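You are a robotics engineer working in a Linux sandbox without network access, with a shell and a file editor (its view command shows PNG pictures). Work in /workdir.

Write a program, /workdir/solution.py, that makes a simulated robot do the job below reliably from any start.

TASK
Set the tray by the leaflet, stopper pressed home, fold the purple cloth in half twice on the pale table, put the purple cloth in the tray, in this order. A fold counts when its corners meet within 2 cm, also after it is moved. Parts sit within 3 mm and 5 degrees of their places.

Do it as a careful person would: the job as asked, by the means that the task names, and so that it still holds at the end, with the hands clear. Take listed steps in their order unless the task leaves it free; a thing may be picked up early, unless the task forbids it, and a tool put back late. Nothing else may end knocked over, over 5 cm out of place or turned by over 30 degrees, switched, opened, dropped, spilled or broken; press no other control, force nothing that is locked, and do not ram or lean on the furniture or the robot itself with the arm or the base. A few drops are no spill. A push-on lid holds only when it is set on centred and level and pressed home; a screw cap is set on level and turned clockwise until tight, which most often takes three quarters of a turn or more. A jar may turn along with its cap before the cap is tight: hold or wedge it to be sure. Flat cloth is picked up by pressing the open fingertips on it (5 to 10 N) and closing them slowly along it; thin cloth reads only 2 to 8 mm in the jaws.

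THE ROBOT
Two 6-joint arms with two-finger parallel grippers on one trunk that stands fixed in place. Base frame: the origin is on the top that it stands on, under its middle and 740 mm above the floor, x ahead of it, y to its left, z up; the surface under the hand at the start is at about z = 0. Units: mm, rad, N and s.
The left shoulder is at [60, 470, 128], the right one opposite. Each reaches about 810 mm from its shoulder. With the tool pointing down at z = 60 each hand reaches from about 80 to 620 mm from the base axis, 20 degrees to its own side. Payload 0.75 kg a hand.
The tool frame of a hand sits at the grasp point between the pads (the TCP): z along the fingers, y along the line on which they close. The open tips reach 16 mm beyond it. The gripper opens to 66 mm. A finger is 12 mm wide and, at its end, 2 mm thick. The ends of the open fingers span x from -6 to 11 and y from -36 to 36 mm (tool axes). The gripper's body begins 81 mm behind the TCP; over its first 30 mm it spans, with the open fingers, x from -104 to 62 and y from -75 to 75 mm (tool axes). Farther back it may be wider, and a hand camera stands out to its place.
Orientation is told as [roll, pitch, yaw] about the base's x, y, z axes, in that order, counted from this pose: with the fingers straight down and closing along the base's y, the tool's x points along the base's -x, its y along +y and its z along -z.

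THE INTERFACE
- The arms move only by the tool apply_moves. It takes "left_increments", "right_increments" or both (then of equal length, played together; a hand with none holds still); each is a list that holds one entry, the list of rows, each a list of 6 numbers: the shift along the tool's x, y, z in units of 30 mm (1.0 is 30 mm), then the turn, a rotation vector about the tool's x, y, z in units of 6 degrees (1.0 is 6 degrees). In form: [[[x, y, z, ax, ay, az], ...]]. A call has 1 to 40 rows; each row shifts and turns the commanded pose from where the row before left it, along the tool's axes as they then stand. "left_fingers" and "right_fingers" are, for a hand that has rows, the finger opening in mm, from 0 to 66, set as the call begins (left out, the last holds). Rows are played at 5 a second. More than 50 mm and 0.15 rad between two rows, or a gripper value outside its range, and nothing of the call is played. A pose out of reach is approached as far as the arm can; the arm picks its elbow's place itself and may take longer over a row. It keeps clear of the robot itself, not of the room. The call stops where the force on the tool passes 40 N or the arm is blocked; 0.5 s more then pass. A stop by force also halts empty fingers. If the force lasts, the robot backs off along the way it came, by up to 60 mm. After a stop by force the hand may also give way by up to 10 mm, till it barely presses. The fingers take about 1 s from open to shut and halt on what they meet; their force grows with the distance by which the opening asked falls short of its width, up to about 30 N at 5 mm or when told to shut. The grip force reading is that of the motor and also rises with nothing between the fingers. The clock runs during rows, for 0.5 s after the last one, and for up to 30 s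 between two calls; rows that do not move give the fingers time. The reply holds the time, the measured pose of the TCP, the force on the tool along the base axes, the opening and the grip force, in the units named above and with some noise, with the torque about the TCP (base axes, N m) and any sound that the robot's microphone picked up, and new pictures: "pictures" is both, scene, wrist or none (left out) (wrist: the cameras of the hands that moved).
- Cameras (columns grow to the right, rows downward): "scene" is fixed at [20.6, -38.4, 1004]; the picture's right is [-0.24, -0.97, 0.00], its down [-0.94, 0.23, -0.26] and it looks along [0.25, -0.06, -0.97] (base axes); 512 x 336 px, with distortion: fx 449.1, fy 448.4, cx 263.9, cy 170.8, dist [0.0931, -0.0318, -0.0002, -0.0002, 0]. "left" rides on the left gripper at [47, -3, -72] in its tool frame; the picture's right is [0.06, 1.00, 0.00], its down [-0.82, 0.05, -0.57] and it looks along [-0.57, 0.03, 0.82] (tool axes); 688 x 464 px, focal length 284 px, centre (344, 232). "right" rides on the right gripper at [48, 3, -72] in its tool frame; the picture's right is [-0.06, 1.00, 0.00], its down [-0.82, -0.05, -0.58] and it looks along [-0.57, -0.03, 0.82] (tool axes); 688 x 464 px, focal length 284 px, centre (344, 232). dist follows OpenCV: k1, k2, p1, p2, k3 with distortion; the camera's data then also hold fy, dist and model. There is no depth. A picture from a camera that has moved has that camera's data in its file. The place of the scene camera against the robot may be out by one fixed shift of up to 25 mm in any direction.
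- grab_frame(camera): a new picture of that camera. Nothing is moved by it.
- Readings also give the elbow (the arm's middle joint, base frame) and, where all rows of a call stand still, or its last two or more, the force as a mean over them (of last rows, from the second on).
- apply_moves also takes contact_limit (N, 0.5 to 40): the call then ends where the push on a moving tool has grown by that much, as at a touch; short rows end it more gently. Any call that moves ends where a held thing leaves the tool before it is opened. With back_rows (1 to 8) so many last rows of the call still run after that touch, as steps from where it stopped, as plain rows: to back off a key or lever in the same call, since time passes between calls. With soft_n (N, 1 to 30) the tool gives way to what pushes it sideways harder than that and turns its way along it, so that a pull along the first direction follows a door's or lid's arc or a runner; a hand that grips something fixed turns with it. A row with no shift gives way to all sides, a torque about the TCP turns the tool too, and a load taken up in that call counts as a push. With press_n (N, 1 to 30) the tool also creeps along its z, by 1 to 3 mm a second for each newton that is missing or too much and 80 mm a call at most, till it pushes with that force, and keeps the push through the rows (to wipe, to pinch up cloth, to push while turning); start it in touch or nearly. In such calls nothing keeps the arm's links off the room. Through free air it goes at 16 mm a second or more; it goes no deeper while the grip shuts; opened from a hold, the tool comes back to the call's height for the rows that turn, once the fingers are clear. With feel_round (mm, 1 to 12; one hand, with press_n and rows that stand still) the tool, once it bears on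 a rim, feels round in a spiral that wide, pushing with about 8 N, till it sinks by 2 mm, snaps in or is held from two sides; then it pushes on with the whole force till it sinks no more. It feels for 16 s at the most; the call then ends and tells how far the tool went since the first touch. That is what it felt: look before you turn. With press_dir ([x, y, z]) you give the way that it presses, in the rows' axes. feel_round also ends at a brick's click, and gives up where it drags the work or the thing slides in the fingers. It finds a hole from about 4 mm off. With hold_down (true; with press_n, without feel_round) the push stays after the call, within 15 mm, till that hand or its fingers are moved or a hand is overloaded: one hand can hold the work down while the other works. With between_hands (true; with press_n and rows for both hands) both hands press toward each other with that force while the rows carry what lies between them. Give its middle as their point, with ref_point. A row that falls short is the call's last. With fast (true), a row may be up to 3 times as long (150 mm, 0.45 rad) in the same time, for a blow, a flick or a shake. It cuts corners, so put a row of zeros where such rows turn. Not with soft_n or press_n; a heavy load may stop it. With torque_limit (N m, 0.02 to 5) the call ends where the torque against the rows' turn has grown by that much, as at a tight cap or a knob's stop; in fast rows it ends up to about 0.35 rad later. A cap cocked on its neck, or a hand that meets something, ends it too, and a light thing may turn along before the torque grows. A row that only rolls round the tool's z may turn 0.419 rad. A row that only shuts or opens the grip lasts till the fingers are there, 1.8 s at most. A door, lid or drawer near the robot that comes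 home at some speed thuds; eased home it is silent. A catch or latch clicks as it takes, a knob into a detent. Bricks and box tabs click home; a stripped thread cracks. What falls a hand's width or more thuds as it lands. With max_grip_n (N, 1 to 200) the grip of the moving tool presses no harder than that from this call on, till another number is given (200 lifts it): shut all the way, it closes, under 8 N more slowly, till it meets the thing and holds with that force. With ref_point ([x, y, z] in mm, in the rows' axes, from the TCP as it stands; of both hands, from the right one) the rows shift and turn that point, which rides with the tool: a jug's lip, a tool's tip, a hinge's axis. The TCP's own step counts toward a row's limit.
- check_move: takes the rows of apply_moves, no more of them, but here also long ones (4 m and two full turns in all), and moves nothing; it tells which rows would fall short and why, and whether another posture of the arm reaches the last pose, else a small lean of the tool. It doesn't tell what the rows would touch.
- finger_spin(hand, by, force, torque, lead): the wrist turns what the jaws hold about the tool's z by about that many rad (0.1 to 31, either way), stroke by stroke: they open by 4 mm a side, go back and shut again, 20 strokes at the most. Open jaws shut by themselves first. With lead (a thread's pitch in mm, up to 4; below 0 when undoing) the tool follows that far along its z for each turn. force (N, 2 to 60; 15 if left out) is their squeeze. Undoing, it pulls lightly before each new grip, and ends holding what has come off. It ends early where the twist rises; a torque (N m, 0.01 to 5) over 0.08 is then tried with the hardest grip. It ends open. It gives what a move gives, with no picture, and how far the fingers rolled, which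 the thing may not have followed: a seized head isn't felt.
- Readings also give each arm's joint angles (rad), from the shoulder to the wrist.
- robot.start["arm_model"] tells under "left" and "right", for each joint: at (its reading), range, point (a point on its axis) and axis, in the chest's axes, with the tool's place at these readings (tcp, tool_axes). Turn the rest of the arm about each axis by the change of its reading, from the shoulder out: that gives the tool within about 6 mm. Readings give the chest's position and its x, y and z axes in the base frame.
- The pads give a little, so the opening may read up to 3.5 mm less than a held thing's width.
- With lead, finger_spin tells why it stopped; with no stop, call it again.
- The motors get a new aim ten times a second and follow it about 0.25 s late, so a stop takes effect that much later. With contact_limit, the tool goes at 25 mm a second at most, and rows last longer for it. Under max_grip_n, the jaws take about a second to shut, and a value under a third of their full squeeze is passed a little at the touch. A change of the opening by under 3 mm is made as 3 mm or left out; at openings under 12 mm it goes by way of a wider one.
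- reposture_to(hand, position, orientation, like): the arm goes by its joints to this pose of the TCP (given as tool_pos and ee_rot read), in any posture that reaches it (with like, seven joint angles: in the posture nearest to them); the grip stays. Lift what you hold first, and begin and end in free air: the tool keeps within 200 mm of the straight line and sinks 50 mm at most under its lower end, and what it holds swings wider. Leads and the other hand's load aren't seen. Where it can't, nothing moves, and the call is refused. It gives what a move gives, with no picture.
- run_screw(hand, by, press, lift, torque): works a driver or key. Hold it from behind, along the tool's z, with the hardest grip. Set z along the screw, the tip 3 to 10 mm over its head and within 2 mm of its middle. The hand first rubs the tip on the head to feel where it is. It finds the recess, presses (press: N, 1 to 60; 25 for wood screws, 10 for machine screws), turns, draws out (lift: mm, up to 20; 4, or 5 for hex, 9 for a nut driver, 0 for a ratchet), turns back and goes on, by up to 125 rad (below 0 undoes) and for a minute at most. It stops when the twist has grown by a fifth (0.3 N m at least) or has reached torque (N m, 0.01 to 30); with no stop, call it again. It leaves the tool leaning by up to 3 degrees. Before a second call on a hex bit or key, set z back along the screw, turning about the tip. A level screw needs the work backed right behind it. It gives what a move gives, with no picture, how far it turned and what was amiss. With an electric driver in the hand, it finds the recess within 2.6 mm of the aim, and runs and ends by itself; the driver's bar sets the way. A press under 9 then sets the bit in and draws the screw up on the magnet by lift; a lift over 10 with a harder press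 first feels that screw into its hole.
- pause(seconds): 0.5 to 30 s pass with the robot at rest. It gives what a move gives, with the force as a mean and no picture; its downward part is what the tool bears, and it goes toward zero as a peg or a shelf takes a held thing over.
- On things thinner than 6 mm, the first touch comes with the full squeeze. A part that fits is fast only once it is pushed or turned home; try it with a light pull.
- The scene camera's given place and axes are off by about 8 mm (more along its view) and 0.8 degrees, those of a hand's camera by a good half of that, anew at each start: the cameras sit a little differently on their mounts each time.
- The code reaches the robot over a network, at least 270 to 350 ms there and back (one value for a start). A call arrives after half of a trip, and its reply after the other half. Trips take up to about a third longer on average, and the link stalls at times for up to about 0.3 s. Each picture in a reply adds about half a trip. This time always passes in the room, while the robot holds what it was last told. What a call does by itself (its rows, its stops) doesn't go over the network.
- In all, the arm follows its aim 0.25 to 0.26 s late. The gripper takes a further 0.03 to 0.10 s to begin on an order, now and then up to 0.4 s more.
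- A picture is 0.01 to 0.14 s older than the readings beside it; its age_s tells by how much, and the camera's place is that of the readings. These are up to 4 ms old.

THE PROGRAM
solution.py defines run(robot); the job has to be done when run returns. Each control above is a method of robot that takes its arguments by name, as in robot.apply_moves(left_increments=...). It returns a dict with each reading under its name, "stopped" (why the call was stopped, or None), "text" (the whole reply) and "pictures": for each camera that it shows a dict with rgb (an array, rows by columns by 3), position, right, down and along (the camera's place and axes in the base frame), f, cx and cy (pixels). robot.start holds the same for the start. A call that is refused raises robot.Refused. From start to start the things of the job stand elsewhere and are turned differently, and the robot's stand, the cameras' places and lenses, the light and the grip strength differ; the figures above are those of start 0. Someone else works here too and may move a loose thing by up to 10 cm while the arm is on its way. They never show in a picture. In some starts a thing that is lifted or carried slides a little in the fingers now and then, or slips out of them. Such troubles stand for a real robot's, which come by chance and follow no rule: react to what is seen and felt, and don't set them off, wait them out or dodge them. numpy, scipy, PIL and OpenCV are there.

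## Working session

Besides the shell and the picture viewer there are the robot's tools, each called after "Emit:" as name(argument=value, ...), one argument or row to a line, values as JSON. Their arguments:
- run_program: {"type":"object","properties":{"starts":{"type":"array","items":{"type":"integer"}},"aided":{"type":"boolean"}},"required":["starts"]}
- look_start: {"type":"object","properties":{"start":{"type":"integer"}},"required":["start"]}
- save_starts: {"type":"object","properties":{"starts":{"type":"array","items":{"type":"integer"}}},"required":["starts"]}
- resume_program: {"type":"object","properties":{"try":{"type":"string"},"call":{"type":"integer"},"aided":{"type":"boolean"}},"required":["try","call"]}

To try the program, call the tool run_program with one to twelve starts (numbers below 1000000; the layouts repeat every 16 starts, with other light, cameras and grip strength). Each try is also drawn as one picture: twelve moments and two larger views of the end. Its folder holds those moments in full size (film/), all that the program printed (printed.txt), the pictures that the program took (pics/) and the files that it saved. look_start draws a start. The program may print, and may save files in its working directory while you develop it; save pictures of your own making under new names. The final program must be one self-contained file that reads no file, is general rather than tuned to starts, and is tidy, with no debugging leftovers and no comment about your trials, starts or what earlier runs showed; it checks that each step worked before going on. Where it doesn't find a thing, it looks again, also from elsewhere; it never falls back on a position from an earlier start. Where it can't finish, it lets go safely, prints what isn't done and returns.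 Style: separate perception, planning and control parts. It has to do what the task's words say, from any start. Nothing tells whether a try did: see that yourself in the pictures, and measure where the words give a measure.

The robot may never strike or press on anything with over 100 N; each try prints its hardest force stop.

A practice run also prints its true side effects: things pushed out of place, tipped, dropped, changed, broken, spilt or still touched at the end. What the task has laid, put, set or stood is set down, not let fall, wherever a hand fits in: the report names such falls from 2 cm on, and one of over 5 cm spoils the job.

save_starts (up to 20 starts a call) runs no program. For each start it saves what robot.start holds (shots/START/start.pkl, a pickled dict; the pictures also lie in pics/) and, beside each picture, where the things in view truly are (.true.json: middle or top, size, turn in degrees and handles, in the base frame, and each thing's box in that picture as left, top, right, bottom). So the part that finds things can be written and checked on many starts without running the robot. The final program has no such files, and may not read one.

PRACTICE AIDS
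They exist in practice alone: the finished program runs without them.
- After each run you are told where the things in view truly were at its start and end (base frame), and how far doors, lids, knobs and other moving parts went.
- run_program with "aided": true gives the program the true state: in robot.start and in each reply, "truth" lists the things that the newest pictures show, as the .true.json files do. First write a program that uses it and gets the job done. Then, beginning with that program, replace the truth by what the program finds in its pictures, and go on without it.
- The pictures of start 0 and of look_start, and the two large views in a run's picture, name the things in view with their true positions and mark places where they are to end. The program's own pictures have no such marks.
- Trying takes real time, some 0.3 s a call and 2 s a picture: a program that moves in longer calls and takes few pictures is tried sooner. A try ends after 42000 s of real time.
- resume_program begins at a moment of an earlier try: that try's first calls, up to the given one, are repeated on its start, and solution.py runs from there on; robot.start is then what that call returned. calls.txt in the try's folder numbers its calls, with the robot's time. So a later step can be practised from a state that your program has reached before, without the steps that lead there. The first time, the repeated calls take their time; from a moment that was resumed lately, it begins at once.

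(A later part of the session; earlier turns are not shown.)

```bash
cd /workdir && cat src/70_tray_work.py
```

```text
# =============================================================================
# Control: setting the tray
# =============================================================================

SURE = 0.42         # support from which a fit is believed
LOOSE = 11.0        # a part that has slid this far in the fingers is set down and taken anew


class TrayWork:
    """Puts flask, stopper and bowl in their places, as the leaflet shows them."""

    def __init__(self, crew, views):
        self.crew, self.rig, self.arms, self.room = crew, crew.rig, crew.arms, crew.room
        self.placed = set()         # the parts that a close look has shown in their seats
        self.misses = []            # the places where a close look did not show the part
        self.last_places = {}       # where each part has last been for certain
        self.stopper_tight = False
        self.cloth_moves = 0
        self.note_parts(views)

    # ---- finding -------------------------------------------------------------

    def note_part(self, views, shape):
        """Records where the views show a part; if they do not show it, it is forgotten."""
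        ghosts = [place for place in self.misses if self.missed(place) > 1]
        part = find_part(views, shape, self.room, ghosts, self.last_places.get(shape))
        if SEATS[shape] in RINGS or SEATS[shape] in self.placed:
            at_home = refit_upright(nearest_views(views, self.home(shape).centre), self.home(shape), 6)
            if at_home.support > max(SURE, part.support - 0.12 if part else 0):
                part = at_home
        self.room.parts.pop(shape, None)
        if part and part.support > 0.2:
            self.room.parts[shape] = part
        if part and part.support > 0.66:
            self.last_places[shape] = part.centre[:2]
        say("found", show(part))  #D

    def note_parts(self, views):
        for shape in SEATS:
            if shape in self.placed:
                self.room.parts[shape] = self.home(shape)
            else:
                self.note_part(views, shape)

    def look_again(self):
        """Surveys the table; from more places if a part has gone missing or does not show well."""
        for thorough in (True,) if self.misses else (False, True):
            self.note_parts(self.crew.survey(thorough))
            if all(shape in self.placed or shape in self.room.parts and self.room.parts[shape].support > 0.5
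                   for shape in SEATS):
                return

    def missed(self, place):
        return sum(dist(place, miss) < 25 for miss in self.misses)

    def home(self, shape):
        seat = self.room.parts[SEATS[shape]]
        foot = seat.top - 10 * UP if shape is STOPPER else seat.foot
        return Part(shape, foot + shape.height / 2 * UP)

    def is_seated(self, part):
        """Whether a part is seen upright in its seat."""
        if part.support < SURE or SEATS[part.shape] not in self.room.parts:
            return False
        off = part.centre - self.home(part.shape).centre
        aside, above, tilt = (5.0, 9.0, 0.25) if part.shape is STOPPER else (8.0, 6.0, 0.08)
        return np.hypot(*off[:2]) < aside and off[2] < above and part.tilt < tilt

    def note_close(self, part):
        """Records a part as a close look shows it."""
        self.room.parts[part.shape] = part
        self.placed.discard(part.shape)
        if part.support >= SURE:
            self.last_places[part.shape] = part.centre[:2]
        if self.is_seated(part):
            self.placed.add(part.shape)

    # ---- taking and putting --------------------------------------------------

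    def holds(self, hand, grasp):
        return abs(self.arms[hand].opening + 1.5 - grasp.width) < 4.5

    def keep_holding(self, hand, grasp):
        if not self.holds(hand, grasp):
            raise Setback("a part has slipped out of the fingers")

    def take(self, hand, part, grasp):
        """Grips and lifts a part. Returns it in tool axes, or None after noting where it is now."""
        arm, shape = self.arms[hand], part.shape
        self.crew.park(OTHER[hand])
        views = self.crew.inspect(hand, grasp.pose, opening=FULL_OPEN)
        seen = refit(views, part)
        if seen.support < 0.62:
            other = fit_any_way(views, shape, part.centre[:2], self.room.level(part.centre[:2]))
            seen = other if other.support > seen.support + 0.04 else seen
        say("seen", hand, show(seen), "last", refit(views[-1:], seen, 2).support)  #D
        if min(seen.support, refit(views[-1:], seen, 2).support) < SURE:
            self.misses.append(part.centre)
            self.look_again()
            return None
        self.note_close(seen)
        if angle_between(seen.axis, part.axis) > 0.2 or shape in self.placed:
            return None
        pose = holding_pose(part.moved(grasp.pose.inverse()), seen, grasp.pose.R)
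        near = backed_off(pose, min(shape.height / 2 + 18, 45))
        self.rig.move({hand: near}, fingers={hand: grasp.opening}, rest=2)
        self.rig.settle({hand: near}, 1.0, 3)
        self.rig.move({hand: pose}, step=8)
        if dist(arm.pose.p, pose.p) < 6:
            self.rig.settle({hand: pose}, 1.2, 2)
        if dist(arm.pose.p, pose.p) < 4:
            held = seen.moved(arm.pose.inverse())
            self.rig.fingers({hand: min(grasp.width + 4, grasp.opening)}, rows=1)
            self.rig.fingers({hand: 0})
            say("gripped", arm.pose.p - pose.p, arm.opening, arm.grip)  #D
            if self.holds(hand, grasp):
                self.rig.move({hand: arm.pose.shifted(25 * UP)}, step=10, pictures="wrist")
            if self.holds(hand, grasp):
                lifted = self.see_held(hand, Part(shape, held.centre * (1, 0, 1), unit(held.axis * (1, 0, 1))))
                if dist(lifted.centre, held.centre) < LOOSE:
                    return lifted
                self.crew.press_down(hand, holding_pose(lifted, seen, arm.pose.R), 1.8)
        say("take failed", arm.pose.p - pose.p, arm.opening)  #D
        self.let_go(hand, grasp)
        self.check(hand, shape)
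        return None

    def see_held(self, hand, held):
        """How a part sits in the fingers by now, from the picture of the last move."""
        seen = held_part(self.rig.picture(hand), held)
        keep(self.rig.picture(hand), "held"); say("held", seen.centre - held.centre, np.degrees(seen.axis - held.axis), seen.support)  #D
        return seen if seen.support > 0.3 else held

    def let_go(self, hand, grasp):
        arm = self.arms[hand]
        self.rig.fingers({hand: min(arm.opening + 8, grasp.opening)}, rows=2)
        self.rig.fingers({hand: grasp.opening}, rows=1)
        self.rig.move({hand: backed_off(arm.pose, 55)}, step=15)

    def past_rim(self, hand, pose, heights):
        """Lowers a held part to some heights over its seat; where it meets the rim, tries a little aside.

        Returns the pose in the seat that it was on the way to when it got through, or None.
        """
        arm = self.arms[hand]
        for shift in [(0, 0), *2.0 * along(pose.yaw + np.radians([0, 180, 60, 240, 120, 300]))]:
            aim = pose.shifted(at(shift, 0))
            self.rig.move({hand: aim.shifted(14 * UP)}, step=4)
            self.rig.settle({hand: aim.shifted(14 * UP)}, 0.6)
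            for height in heights:
                if self.rig.move({hand: aim.shifted(height * UP)}, step=4, touching=True):
                    return None
                say("rim", height, arm.pose.p - aim.p, arm.force[2])  #D
                if arm.pose.p[2] - aim.p[2] > height + 1.7:
                    break
            else:
                return aim
        return None

    def lower(self, hand, held, grasp, target, exactly):
        """Sets a held part down from just above a target until it bears.

        Returns the part in tool axes and how far short of the target it has stopped.
        """
        arm = self.arms[hand]
        for _ in range(3):
            self.keep_holding(hand, grasp)
            self.rig.move({hand: holding_pose(held, target, arm.pose.R).shifted(15 * UP)},
                          step=15, pictures="wrist")
            self.keep_holding(hand, grasp)
            before, held = held, self.see_held(hand, held)
            if dist(before.foot, held.foot) < 3:
                break
        pose = holding_pose(held, target, arm.pose.R)
        if exactly:
            pose = self.past_rim(hand, pose, (6,) if held.shape is STOPPER else (6, 3))
            if pose is None:
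                return held, np.inf
        else:
            self.rig.move({hand: pose.shifted(6 * UP)}, step=4)
        height = self.crew.press_down(hand, pose, 1.8)
        say("lowered", arm.pose.p - pose.p, arm.force, arm.opening)  #D
        pressed = held_part(self.rig.look(hand), held)
        say("pressedlook", pressed.foot - held.foot, pressed.support)  #D
        if held.shape is not STOPPER and pressed.support > SURE and dist(pressed.foot, held.foot) > 6:
            return pressed, dist(pressed.moved(arm.pose).foot, target.foot)
        return held, height

    def put_home(self, hand, held, grasp):
        """Tries to set a held part into its seat. Returns the part in tool axes, and the outcome."""
        arm, shape, kind, first = self.arms[hand], held.shape, SEATS[held.shape], held
        for _ in range(3):
            pose = placement(self.room, arm, held, self.home(shape), grasp.opening)[0]
            if pose is None or angle_between(pose.R[:, 2], -UP) > 0.7 or dist(held.centre, first.centre) > LOOSE:
                break
            seat = refit_upright(self.crew.inspect(hand, pose, held=held), self.room.parts[kind], 14)
            say("seat", show(seat), seat.centre - self.room.parts[kind].centre)  #D
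            self.keep_holding(hand, grasp)
            if seat.support < 0.56:
                self.placed.discard(kind)
                break
            self.room.parts[kind] = seat
            try:
                held, height = self.lower(hand, held, grasp, self.home(shape), True)
            except Setback:
                self.keep_holding(hand, grasp)
                height = np.inf
            if height < (7 if shape is STOPPER else 4) or self.snapped():
                return held, True
            self.rig.move({hand: arm.pose.shifted(15 * UP)}, step=8)
        return held, False

    def put_down(self, hand, held, grasp, targets):
        """Sets a held part on the table at the first target that the arm can reach."""
        arm = self.arms[hand]
        for target in targets:
            pose = placement(self.room, arm, held, target, grasp.opening)[0]
            if pose:
                self.crew.travel(hand, pose.shifted(25 * UP), held)
                return self.lower(hand, held, grasp, target, False)[0]
        raise Setback(f"there is no room to put the {held.shape.name} down")

    def check(self, hand, shape):
        """Looks at a part from where the hand has drawn back to, and from one side."""
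        arm = self.arms[hand]
        self.rig.fingers({hand: FULL_OPEN}, rows=2, pictures="wrist")
        views = [self.rig.picture(hand)]
        keep(views[0], "check")  #D
        stands = [Pose(arm.pose.apply((-20, aside, -15)), arm.pose.R) for aside in (50, -50)]
        views += [self.crew.look(hand, stand) for stand in stands if arm.margin(stand) > 0.05][:2]
        seen = refit(views, self.room.parts[shape])
        say("check", show(seen), seen.centre - self.home(shape).centre)  #D
        self.note_close(seen)
        if seen.support < SURE:
            self.misses.append(seen.centre)
            self.look_again()

    def snapped(self):
        """Whether the stopper has been heard to snap in since it was last taken."""
        self.stopper_tight |= any("snap" in sound for sound in self.rig.sounds)
        return self.stopper_tight

    # ---- the steps -----------------------------------------------------------

    def move_part(self, part, move):
        hand, grasp, shape = move.hand, move.grasp, part.shape
        homeward = dist(move.target.centre, self.home(shape).centre) < 1
        held = self.take(hand, part, grasp)
        if not held:
            return
        if shape is STOPPER:
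            self.rig.sounds, self.stopper_tight = [], False
        held, seated = self.put_home(hand, held, grasp) if homeward else (held, False)
        if not seated:
            spots = relay_spots(self.room, self.arms, shape)
            held = self.put_down(hand, held, grasp, [move.target] * (not homeward)
                                 + [Part.resting(shape, spot, 0) for spot in spots])
        self.room.parts[shape] = held.moved(self.arms[hand].pose)
        self.last_places[shape] = self.arms[hand].tips[:2]
        self.let_go(hand, grasp)
        if homeward and not seated:
            self.look_again()
        else:
            self.check(hand, shape)

    def press_stopper(self):
        """Presses the stopper with the shut finger tips, and feels whether it is home."""
        arm, top = self.arms["right"], self.room.parts[STOPPER].top
        pose = tips_at(top, hand_axes(arm.bearing(top)))
        self.crew.travel("right", pose.shifted(25 * UP), opening=8)
        self.rig.settle({"right": pose.shifted(8 * UP)})
        self.crew.press_down("right", pose, 1.5)
        self.rig.press("right", 26)
        proud = arm.tips[2] - self.home(STOPPER).top[2]
        self.stopper_tight = self.snapped() or proud < 3.2
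        say("pressed", arm.pose.p - pose.p, arm.force, proud, self.stopper_tight)  #D
        self.rig.move({"right": pose.shifted(55 * UP)}, step=10)
        self.check("right", STOPPER)

    def next_part(self):
        """The first part in the leaflet's order that is not yet in its place, or None."""
        return next((shape for shape in SEATS if shape not in self.placed
                     or shape is STOPPER and not self.snapped()), None)

    def under_cloth(self, part, move):
        """Whether the cloth hides a part, lies on it or is in the way of the fingers."""
        if not part:
            return True
        rim = part.centre[:2] + (part.shape.radius + 10) * along(np.linspace(0, 2 * np.pi, 16))
        around = np.mean(self.room.cloth.distance(at_level(rim, 3)) < 2)
        return around > 0.4 or around > 0 and (not move or move.grasp.in_cloth or move.merit < -2
                                               or part.support < 0.55 or self.missed(part.centre))

    def advance(self, shape, move_cloth):
        """Does the next thing that a part needs."""
        if shape in self.placed:
            return self.press_stopper()
        part = self.room.parts.get(shape)
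        move = part and plan_move(self.room, self.arms, part, self.home(shape))
        say("plan", shape.name, move and (move.hand, move.merit, move.grasp.width, move.grasp.in_cloth, move.grasp.pose.yaw, move.grasp.pose.R[:, 2], move.target.centre, move.target.tilt))  #D
        if self.under_cloth(part, move) and self.cloth_moves < 4:
            self.cloth_moves, self.misses = self.cloth_moves + 1, []
            move_cloth(part)
            self.look_again()
        elif move:
            try:
                self.move_part(part, move)
            except Setback:
                self.room.awkward.append(move.grasp.pose)
                if self.arms[move.hand].shut:
                    self.last_places[shape] = self.arms[move.hand].tips[:2]
                raise
        else:
            self.misses += [part.centre] if part else []
            raise Setback(f"the {shape.name} cannot be " + ("taken" if part else "found"))

    def set_tray(self, move_cloth):
        """Works through the leaflet. `move_cloth` takes the cloth off a part."""
        if any(shape not in self.room.parts or self.room.parts[shape].support < 0.3 for shape in SEATS):
            self.look_again()
        upset = False
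        for _ in range(30):
            shape = self.next_part()
            if shape is None:
                return
            try:
                if upset:
                    self.crew.put_everything_down()
                    self.look_again()
                upset = False
                self.advance(shape, move_cloth)
            except Setback:
                say("SETBACK", sys.exc_info()[1])  #D
                upset = True
        raise Unfinished(f"the {shape.name} is not in its place")

    def confirm(self):
        """Whether a close look shows all three parts in their seats. Others are struck off."""
        middle = (self.room.parts[SMALL_RING].centre + self.room.parts[LARGE_RING].centre)[:2] / 2
        yaw, arm = self.room.tray.yaw, self.arms["right"]
        stands = [leaning(self.room, arm, at(middle - 75 * along(yaw + swerve), 150), hand_axes(yaw + swerve))
                  for swerve in (0.6, 0.0, -0.6)]
        views = [self.crew.look("right", stand, opening=FULL_OPEN) for stand in stands]
        for shape in SEATS:
            seen = refit_upright(views, self.home(shape), 8)
            say("confirm", show(seen), seen.centre - self.home(shape).centre)  #D
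            if seen.support < SURE:
                self.placed.discard(shape)
        return self.next_part() is None
```

```bash
cd /workdir && cat src/10_geometry.py src/20_calibration.py
```

```text
import itertools
from contextlib import suppress
from dataclasses import dataclass, field, replace
from functools import cached_property

import cv2
import numpy as np
from scipy import ndimage
from scipy.spatial import cKDTree
from scipy.spatial.distance import cdist
from scipy.spatial.transform import Rotation

HANDS = ("left", "right")
UP = np.array([0.0, 0.0, 1.0])
TOOL_DOWN = np.diag([-1.0, 1.0, -1.0])


class Unfinished(Exception):
    """A step could not be done, even after looking and trying again."""


class Setback(Unfinished):
    """One attempt has failed; another may succeed."""


# =============================================================================
# Geometry and kinematics
# =============================================================================

def unit(v):
    v = np.asarray(v, float)
    return v / np.maximum(np.linalg.norm(v, axis=-1, keepdims=True), 1e-9)


def dist(a, b):
    return float(np.linalg.norm(np.subtract(a, b)))


def at(xy, z):
    return np.array([xy[0], xy[1], z], float)


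def heading(v):
    return float(np.arctan2(v[1], v[0]))


def along(angle):
    return np.stack([np.cos(angle), np.sin(angle)], -1)


def angle_between(a, b):
    return float(np.arccos(np.clip(unit(a) @ unit(b), -1, 1)))


def lattice(*axes):
    return np.stack(np.meshgrid(*axes, indexing="ij"), -1).reshape(-1, len(axes))


def at_level(points, z):
    return np.concatenate([points, np.full(np.shape(points)[:-1] + (1,), z)], -1)


def wrap(angle, period=2 * np.pi):
    return (angle + period / 2) % period - period / 2


def turn(vector):
    return cv2.Rodrigues(np.asarray(vector, float))[0]


def turn_vector(matrix):
    return Rotation.from_matrix(matrix).as_rotvec()


def swing(a, b):
    """The smallest turn that takes direction a to direction b."""
    axis = np.cross(a, b)
    if np.linalg.norm(axis) < 1e-6:
        axis = np.cross(a, [0.6, 0.8, 0.0])
    return turn(unit(axis) * angle_between(a, b))


def skew(v):
    half = np.zeros(v.shape[:-1] + (3, 3))
    half[..., 0, 1], half[..., 0, 2], half[..., 1, 2] = -v[..., 2], v[..., 1], -v[..., 0]
    return half - np.swapaxes(half, -1, -2)


def hand_axes(yaw, lean=0.0, toward=None):
    """Tool axes with the fingers down, their tips swung by `lean` toward a heading."""
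    toward = yaw if toward is None else toward
    return turn(lean * at(along(toward - np.pi / 2), 0)) @ turn(yaw * UP) @ TOOL_DOWN


@dataclass
class Pose:
    p: np.ndarray
    R: np.ndarray

    def __matmul__(self, other):
        return Pose(self.p + self.R @ other.p, self.R @ other.R)

    def inverse(self):
        return Pose(-self.R.T @ self.p, self.R.T)

    def apply(self, points):
        return np.asarray(points, float) @ self.R.T + self.p

    def shifted(self, offset):
        return Pose(self.p + offset, self.R)

    @property
    def yaw(self):
        return heading(self.R[:, 1]) - np.pi / 2


class Chain:
    """Kinematics of one arm, built from the robot's own description of it."""

    JOINTS = [0, 1, 3, 4, 5, 6]

    def __init__(self, model, chest):
        readings = np.array(model["at"])[self.JOINTS]
        axes = unit(np.array(model["axis"])[self.JOINTS])
        points = np.array(model["point"])[self.JOINTS] + chest
        frame, self.axes, self.points = Pose(np.zeros(3), np.eye(3)), [], []
        for reading, axis, point in zip(readings, axes, points):
            self.axes.append(np.round(frame.R @ axis))
            self.points.append(frame.apply(point))
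            frame = frame @ self._hinge(axis, point, -reading)
        self.tcp = frame.apply(np.array(model["tcp"]) + chest)
        self.signs = np.sum(self.axes, axis=1)
        self.limits = np.array(model["range"])[self.JOINTS]
        self.shoulder = self.points[1]

    @staticmethod
    def _hinge(axis, point, angle):
        rotation = turn(axis * angle)
        return Pose(point - rotation @ point, rotation)

    def links(self, q):
        """The tool's pose, and the axis and a point of each joint."""
        frame, axes, points = Pose(np.zeros(3), np.eye(3)), [], []
        for angle, axis, point in zip(q, self.axes, self.points):
            axes.append(frame.R @ axis)
            points.append(frame.apply(point))
            frame = frame @ self._hinge(axis, point, angle)
        return Pose(frame.apply(self.tcp), frame.R), np.array(axes), np.array(points)

    def forward(self, q):
        return self.links(q)[0]

    def inverse(self, pose):
        """Joint angles with the elbow up, or None if the arm is too short."""
        shoulder, elbow, wrist = self.points[1], self.points[2], self.points[4]
        goal = pose.p - pose.R[:, 2] * (self.tcp[2] - wrist[2]) - shoulder
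        upper, fore = elbow - shoulder, wrist - elbow
        a, b = np.linalg.norm(upper), np.linalg.norm(fore)
        cosine = (goal @ goal - a * a - b * b) / (2 * a * b)
        if abs(cosine) > 1:
            return None
        bend, kink = np.arccos(cosine), np.arctan2(upper[0], upper[2])
        bearing = heading(goal)
        pitch = (np.arctan2(np.hypot(*goal[:2]), goal[2]) - kink
                 - np.arctan2(b * np.sin(bend), a + b * cosine))
        rest = (turn(bearing * UP) @ turn([0, pitch + bend + kink, 0])).T @ pose.R
        return self.signs * [bearing, pitch, bend + kink, np.arctan2(rest[1, 2], rest[0, 2]),
                             np.arccos(np.clip(rest[2, 2], -1, 1)),
                             np.arctan2(rest[2, 1], -rest[2, 0])]

    def margin(self, q):
        """How far a posture is from joint limits and singularities, in rad."""
        if q is None:
            return -1.0
        return min((q - self.limits[:, 0]).min(), (self.limits[:, 1] - q).min(),
                   q[2] - 0.36, q[4] - 0.2)


# =============================================================================
# Perception: pictures and self-calibration
# =============================================================================

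TIPS = np.array([3.0, 0.0, 16.0])       # the point between the finger tips, in tool axes
FULL_OPEN = 66.0
WOOD = (0.16, -0.23)                    # the tints of the pale table


@dataclass
class View:
    """A hand camera's picture with the calibrated poses of camera and tool."""
    hand: str
    rgb: np.ndarray
    f: float
    centre: np.ndarray
    camera: Pose
    tool: Pose
    q: np.ndarray
    opening: float
    cast: tuple = (0.0, 0.0)

    def project(self, points):
        local = self.camera.inverse().apply(points)
        return local[..., :2] / np.maximum(local[..., 2:], 1e-3) * self.f + self.centre

    def rays(self, pixels):
        flat = (np.asarray(pixels, float) - self.centre) / self.f
        return unit(np.concatenate([flat, np.ones_like(flat[..., :1])], -1) @ self.camera.R.T)

    def on_level(self, pixels, z):
        rays = self.rays(pixels)
        return self.camera.p + rays * (z - self.camera.p[2]) / np.minimum(rays[..., 2:], -1e-3)

    @cached_property
    def clear(self):
        """Mask of the pixels that the hand's own fingers do not cover."""
        mask = np.ones(self.rgb.shape[:2], np.uint8)
        outline = np.array([(11, -2, 17), (-4, -2, 18), (-36, -3, -60), (-36, 70, -60),
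                            (17, 70, -33), (17, 30, -29)], float) + (0, self.opening / 2, 0)
        for side in (-1, 1):
            pixels = self.project(self.tool.apply(outline * (1, side, 1)))
            cv2.fillPoly(mask, [pixels.astype(np.int32)], 0)
        return mask > 0

    @cached_property
    def tints(self):
        """Log ratios of red and of blue to green, and the brightness, for each pixel."""
        smooth = cv2.GaussianBlur(self.rgb.astype(np.float32), (0, 0), 0.7) + 4
        red, green, blue = np.moveaxis(smooth, -1, 0)
        return np.log(red / green) - self.cast[0], np.log(blue / green) - self.cast[1], smooth.max(-1)

    @cached_property
    def edges(self):
        """For each pixel, the colour gradient's products xx, xy and yy."""
        image = cv2.GaussianBlur(np.log(self.rgb.astype(np.float32) + 25), (0, 0), 0.7)
        image = 2 * image - image.mean(-1, keepdims=True)
        dx, dy = cv2.Sobel(image, -1, 1, 0) / 8, cv2.Sobel(image, -1, 0, 1) / 8
        return np.dstack([(dx * dx).sum(-1), (dx * dy).sum(-1), (dy * dy).sum(-1)])

    def value_at(self, image, points):
        """The image's values where the points appear, and how much each of them counts."""
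        pixels = self.project(points)
        nearness = (200 / np.maximum(np.linalg.norm(points - self.camera.p, axis=-1), 170)) ** 2
        return sample(image, pixels), (sample(self.clear, pixels) > 0.99) * nearness


def colour_cast(views):
    """By how much a camera's tints are off. The commonest ones in its views are those of the table."""
    tints = np.concatenate([np.dstack(view.tints)[view.clear][::7] + (*view.cast, 0) for view in views])
    counts, reds, blues = np.histogram2d(*tints[(70 < tints[:, 2]) & (tints[:, 2] < 245), :2].T,
                                         bins=100, range=((-0.4, 0.6), (-0.8, 0.2)))
    red, blue = np.unravel_index(np.argmax(ndimage.gaussian_filter(counts, 2)), counts.shape)
    return float(reds[red] - WOOD[0]), float(blues[blue] - WOOD[1])


def sample(image, pixels):
    """The image's values at sub-pixel places, given as an array of any shape; 0 outside it."""
    flat = np.clip(pixels, -9, 9999).astype(np.float32).reshape(-1, 2)
    rows = np.pad(flat, ((0, 1024 - len(flat) % 1024), (0, 0))).reshape(-1, 1024, 2)
    values = cv2.remap(image.astype(np.float32, copy=False), rows, None, cv2.INTER_LINEAR)
    return values.reshape(-1, *image.shape[2:])[:len(flat)].reshape(
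        pixels.shape[:-1] + image.shape[2:])


def vote(views, images, points):
    """The mean of the images' values at points in space, over the views that show them."""
    total = weights = np.zeros(points.shape[:-1])
    for view, image in zip(views, images):
        value, weight = view.value_at(image, points)
        total, weights = total + value * weight, weights + weight
    return total / (weights + 0.05)


def climb(score, start, steps, rounds=5):
    """Pattern search for the maximum of a score that rates many rows of unknowns at once."""
    best, moves = np.array(start, float), lattice(*[[0, -1, 1] if s else [0] for s in steps]) * steps
    for _ in range(rounds):
        for _ in range(8):
            scores = score(best + moves)
            best = best + moves[np.argmax(scores)]
            if not np.argmax(scores):
                break
        moves = moves / 2
    return best, float(scores.max())


def mount_from_fingers(views, mount):
    """Shifts a camera's mount until the open fingers' edges lie where its pictures show them."""
    edges = sum((view.edges[..., 0] + view.edges[..., 2]) ** 0.35 for view in views)
    lines = [((-2.2, 16), (8.2, 16)), ((-2.2, 16), (-5.8, -4)), ((8.4, 16), (14.9, -4)),
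             ((3.8, -5), (0.2, -21)), ((3.8, -5), (8.0, -21))]
    flat = np.concatenate([np.linspace(a, b, 8) for a, b in lines])
    points = np.concatenate([np.insert(flat, 1, side * views[0].opening / 2, axis=1)
                             for side in (-1, 1)])

    def score(shifts, image=edges):
        local = (points - mount.p - shifts[:, None]) @ mount.R
        return sample(image, local[..., :2] / local[..., 2:] * views[0].f + views[0].centre).mean(1)

    shifts = lattice(*[np.arange(-15.0, 15.1, 1.0)] * 3)
    start = shifts[np.argmax(score(shifts, cv2.GaussianBlur(edges, (0, 0), 1.5)))]
    return mount.shifted(climb(score, start, [0.4] * 3, 4)[0])


def nearest_to_rays(origins, rays, groups, count):
    """For each group of rays, the point that is closest to all of them."""
    across = np.eye(3) - rays[:, :, None] * rays[:, None, :]
    normal, rhs = np.tile(1e-6 * np.eye(3), (count, 1, 1)), np.zeros((count, 3))
    np.add.at(normal, groups, across)
    np.add.at(rhs, groups, np.einsum("nij,nj->ni", across, origins))
    return np.linalg.solve(normal, rhs[..., None])[..., 0]


def find_features(view):
    grey = cv2.cvtColor(view.rgb, cv2.COLOR_RGB2GRAY)
    grey = (255 * (grey / 255.0) ** 0.6).astype(np.uint8)
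    sift = cv2.SIFT_create(1500, 3, 0.012, 12, 1.6, True)
    points, codes = sift.detectAndCompute(grey, view.clear.astype(np.uint8))
    if codes is None:
        return np.zeros((0, 2)), np.zeros(0), np.zeros((0, 128), np.float32)
    return (np.array([k.pt for k in points]), np.array([k.size for k in points]),
            np.sqrt(codes / codes.sum(1, keepdims=True)))


def match_features(view_a, features_a, view_b, features_b):
    """Index pairs of the features that two views share."""
    (pixels_a, _, codes_a), (pixels_b, _, codes_b) = features_a, features_b
    if min(len(codes_a), len(codes_b)) < 10:
        return []
    gaps = np.sqrt(np.maximum(2 - 2 * codes_a @ codes_b.T, 0))
    i, j = np.arange(len(gaps)), gaps.argmin(1)
    best, second = np.partition(gaps, 1, axis=1)[:, :2].T
    baseline = unit(view_b.camera.p - view_a.camera.p)
    coplanar = np.abs(np.cross(view_a.rays(pixels_a), view_b.rays(pixels_b[j])) @ baseline) < 0.15
    keep = (gaps.argmin(0)[j] == i) & (best < 0.78 * second) & (best < 0.5) & coplanar
    i, j = i[keep], j[keep]
    if len(i) < 10:
        return []
    _, inliers = cv2.findEssentialMat((pixels_a[i] - view_a.centre) / view_a.f,
                                      (pixels_b[j] - view_b.centre) / view_b.f,
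                                      np.eye(3), cv2.RANSAC, 0.999, 1.2 / view_a.f)
    if inliers is None or inliers.sum() < 10:
        return []
    return np.c_[i, j][inliers.ravel() > 0]


def feature_tracks(views):
    """Sightings of scene points seen in three or more views: view, point, pixel, noise."""
    features = [find_features(view) for view in views]
    parent = {}

    def root(node):
        while parent.setdefault(node, node) != node:
            node = parent[node]
        return node

    for a, b in itertools.combinations(range(len(views)), 2):
        for i, j in match_features(views[a], features[a], views[b], features[b]):
            parent[root((a, i))] = root((b, j))
    tracks = {}
    for node in list(parent):
        tracks.setdefault(root(node), []).append(node)
    rows, count = [], 0
    for track in tracks.values():
        seen_in = [a for a, _ in track]
        track = [(a, i) for a, i in track if seen_in.count(a) == 1]
        if len(track) >= 3:
            rows += [(a, count, *features[a][0][i], features[a][1][i]) for a, i in track]
            count += 1
    rows = np.array(rows).reshape(-1, 5)
    return (rows[:, 0].astype(int), rows[:, 1].astype(int), rows[:, 2:4],
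            np.hypot(0.4, 0.07 * rows[:, 4]))


class Calibration:
    """Bundle adjustment of both arms' joint offsets and camera mounts.

    Per hand the unknowns are six joint offsets, then the camera's shift and its turn about the
    finger tips; each view has a small pose error of its own besides.
    """

    HAND_SPREAD = [0.03, 0.015, 0.015, 0.06, 0.03, 0.03, 0.3, 0.3, 0.4, 0.008, 0.008, 0.008]
    VIEW_SPREAD = [0.3, 0.3, 0.3, 0.001, 0.001, 0.001]

    def __init__(self, views, chains, mounts):
        self.views, self.chains = views, chains
        self.mounts = {hand: mount_from_fingers([v for v in views if v.hand == hand], mounts[hand])
                       for hand in HANDS}
        self.view_of, self.point_of, self.pixels, self.noise = feature_tracks(views)
        self.weights = 1 / np.array(self.HAND_SPREAD * 2 + self.VIEW_SPREAD * len(views)) ** 2
        self.unknowns = np.zeros(len(self.weights))
        self.points = self.errors = self.doubt = None

    def result(self, hand):
        """The joint offsets of an arm and its camera's pose on the tool."""
        own = self.unknowns[12 * HANDS.index(hand):][:12]
        return own[:6].copy(), Pose(TIPS + own[6:9], turn(own[9:])) @ self.mounts[hand].shifted(-TIPS)

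    def _cameras(self):
        """Each view's camera, and how its shift and turn depend on the unknowns."""
        places, axes, slope = [], [], np.zeros((6 * len(self.views), len(self.unknowns)))
        for k, view in enumerate(self.views):
            offsets, mount = self.result(view.hand)
            tool, joint_axes, joint_points = self.chains[view.hand].links(view.q + offsets)
            camera, own = tool @ mount, slice(24 + 6 * k, 30 + 6 * k)
            places.append(camera.p + self.unknowns[own][:3])
            axes.append(turn(self.unknowns[own][3:]) @ camera.R)
            block = slope[6 * k:6 * k + 6, 12 * HANDS.index(view.hand):]
            block[:3, :6] = np.cross(joint_axes, camera.p - joint_points).T
            block[3:, :6] = joint_axes.T
            block[:3, 6:9] = block[3:, 9:12] = tool.R
            block[:3, 9:12] = skew(tool.apply(TIPS) - camera.p) @ tool.R
            slope[6 * k:6 * k + 6, own] = np.eye(6)
        return np.array(places), np.array(axes), slope

    def _step(self, tolerance):
        """One robust Gauss-Newton step, with the scene points eliminated."""
        places, axes, slope = self._cameras()
        v, p, n, m = self.view_of, self.point_of, len(self.views), len(self.points)
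        f = np.array([view.f for view in self.views])[v, None]
        centre = np.array([view.centre for view in self.views])[v]
        reach = self.points[p] - places[v]
        local = np.einsum("nji,nj->ni", axes[v], reach)
        depth = np.maximum(local[:, 2:], 20)
        error = (local[:, :2] / depth * f + centre - self.pixels) / self.noise[:, None]
        self.errors = np.linalg.norm(error, axis=1)
        trust = (local[:, 2] > 20) / np.sqrt(1 + (self.errors / tolerance) ** 2)
        lens = np.concatenate([np.tile(np.eye(2), (len(v), 1, 1)),
                               -(local[:, :2] / depth)[:, :, None]], 2) * (f / depth)[:, :, None]
        by_point = lens @ np.swapaxes(axes[v], 1, 2) * (trust / self.noise)[:, None, None]
        by_camera = np.concatenate([-by_point, by_point @ skew(reach)], 2)
        error = error * trust[:, None]

        point_normal, point_pull = np.tile(1e-4 * np.eye(3), (m, 1, 1)), np.zeros((m, 3))
        np.add.at(point_normal, p, np.swapaxes(by_point, 1, 2) @ by_point)
        np.add.at(point_pull, p, np.einsum("nij,ni->nj", by_point, error))
        camera_normal, camera_pull = np.zeros((n, 6, n, 6)), np.zeros((n, 6))
        np.add.at(camera_normal, (v, slice(None), v), np.swapaxes(by_camera, 1, 2) @ by_camera)
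        np.add.at(camera_pull, v, np.einsum("nij,ni->nj", by_camera, error))
        link = np.zeros((m, n, 6, 3))
        link[p, v] = np.swapaxes(by_camera, 1, 2) @ by_point
        link, inverse = link.reshape(m, 6 * n, 3), np.linalg.inv(point_normal)
        scaled = (link @ inverse).transpose(1, 0, 2).reshape(6 * n, -1)
        link = link.transpose(1, 0, 2).reshape(6 * n, -1)

        normal = slope.T @ (camera_normal.reshape(6 * n, -1) - scaled @ link.T) @ slope
        normal += np.diag(self.weights)
        pull = slope.T @ (camera_pull.ravel() - scaled @ point_pull.ravel())
        step = -np.linalg.solve(normal, pull + self.weights * self.unknowns)
        self.unknowns += step
        self.points -= np.einsum("nij,nj->ni", inverse,
                                 point_pull + (slope @ step @ link).reshape(m, 3))
        self.doubt = np.sqrt(np.diag(np.linalg.inv(normal))[:24]).reshape(2, 12)

    def _keep(self, good):
        good &= np.bincount(self.point_of[good], minlength=len(self.points))[self.point_of] >= 3
        kept, self.point_of = np.unique(self.point_of[good], return_inverse=True)
        self.view_of, self.pixels, self.noise = (self.view_of[good], self.pixels[good],
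                                                 self.noise[good])
        self.points = self.points[kept]

    def solve(self):
        """Returns whether the pictures fix both arms well enough."""
        if len(self.view_of) < 300:
            return False
        places, axes, _ = self._cameras()
        rays = np.array([axes[k] @ np.append((pixel - self.views[k].centre) / self.views[k].f, 1)
                         for k, pixel in zip(self.view_of, self.pixels)])
        self.points = nearest_to_rays(places[self.view_of], unit(rays), self.point_of,
                                      self.point_of.max() + 1)
        for k in range(20):
            self._step(max(1.5, 30 * 0.75 ** k))
        self._keep(self.errors < 3.5)
        for _ in range(6):
            self._step(1.5)
        return bool(self.doubt[:, 3].max() < 0.005 and self.doubt[:, 4].max() < 0.006)
```

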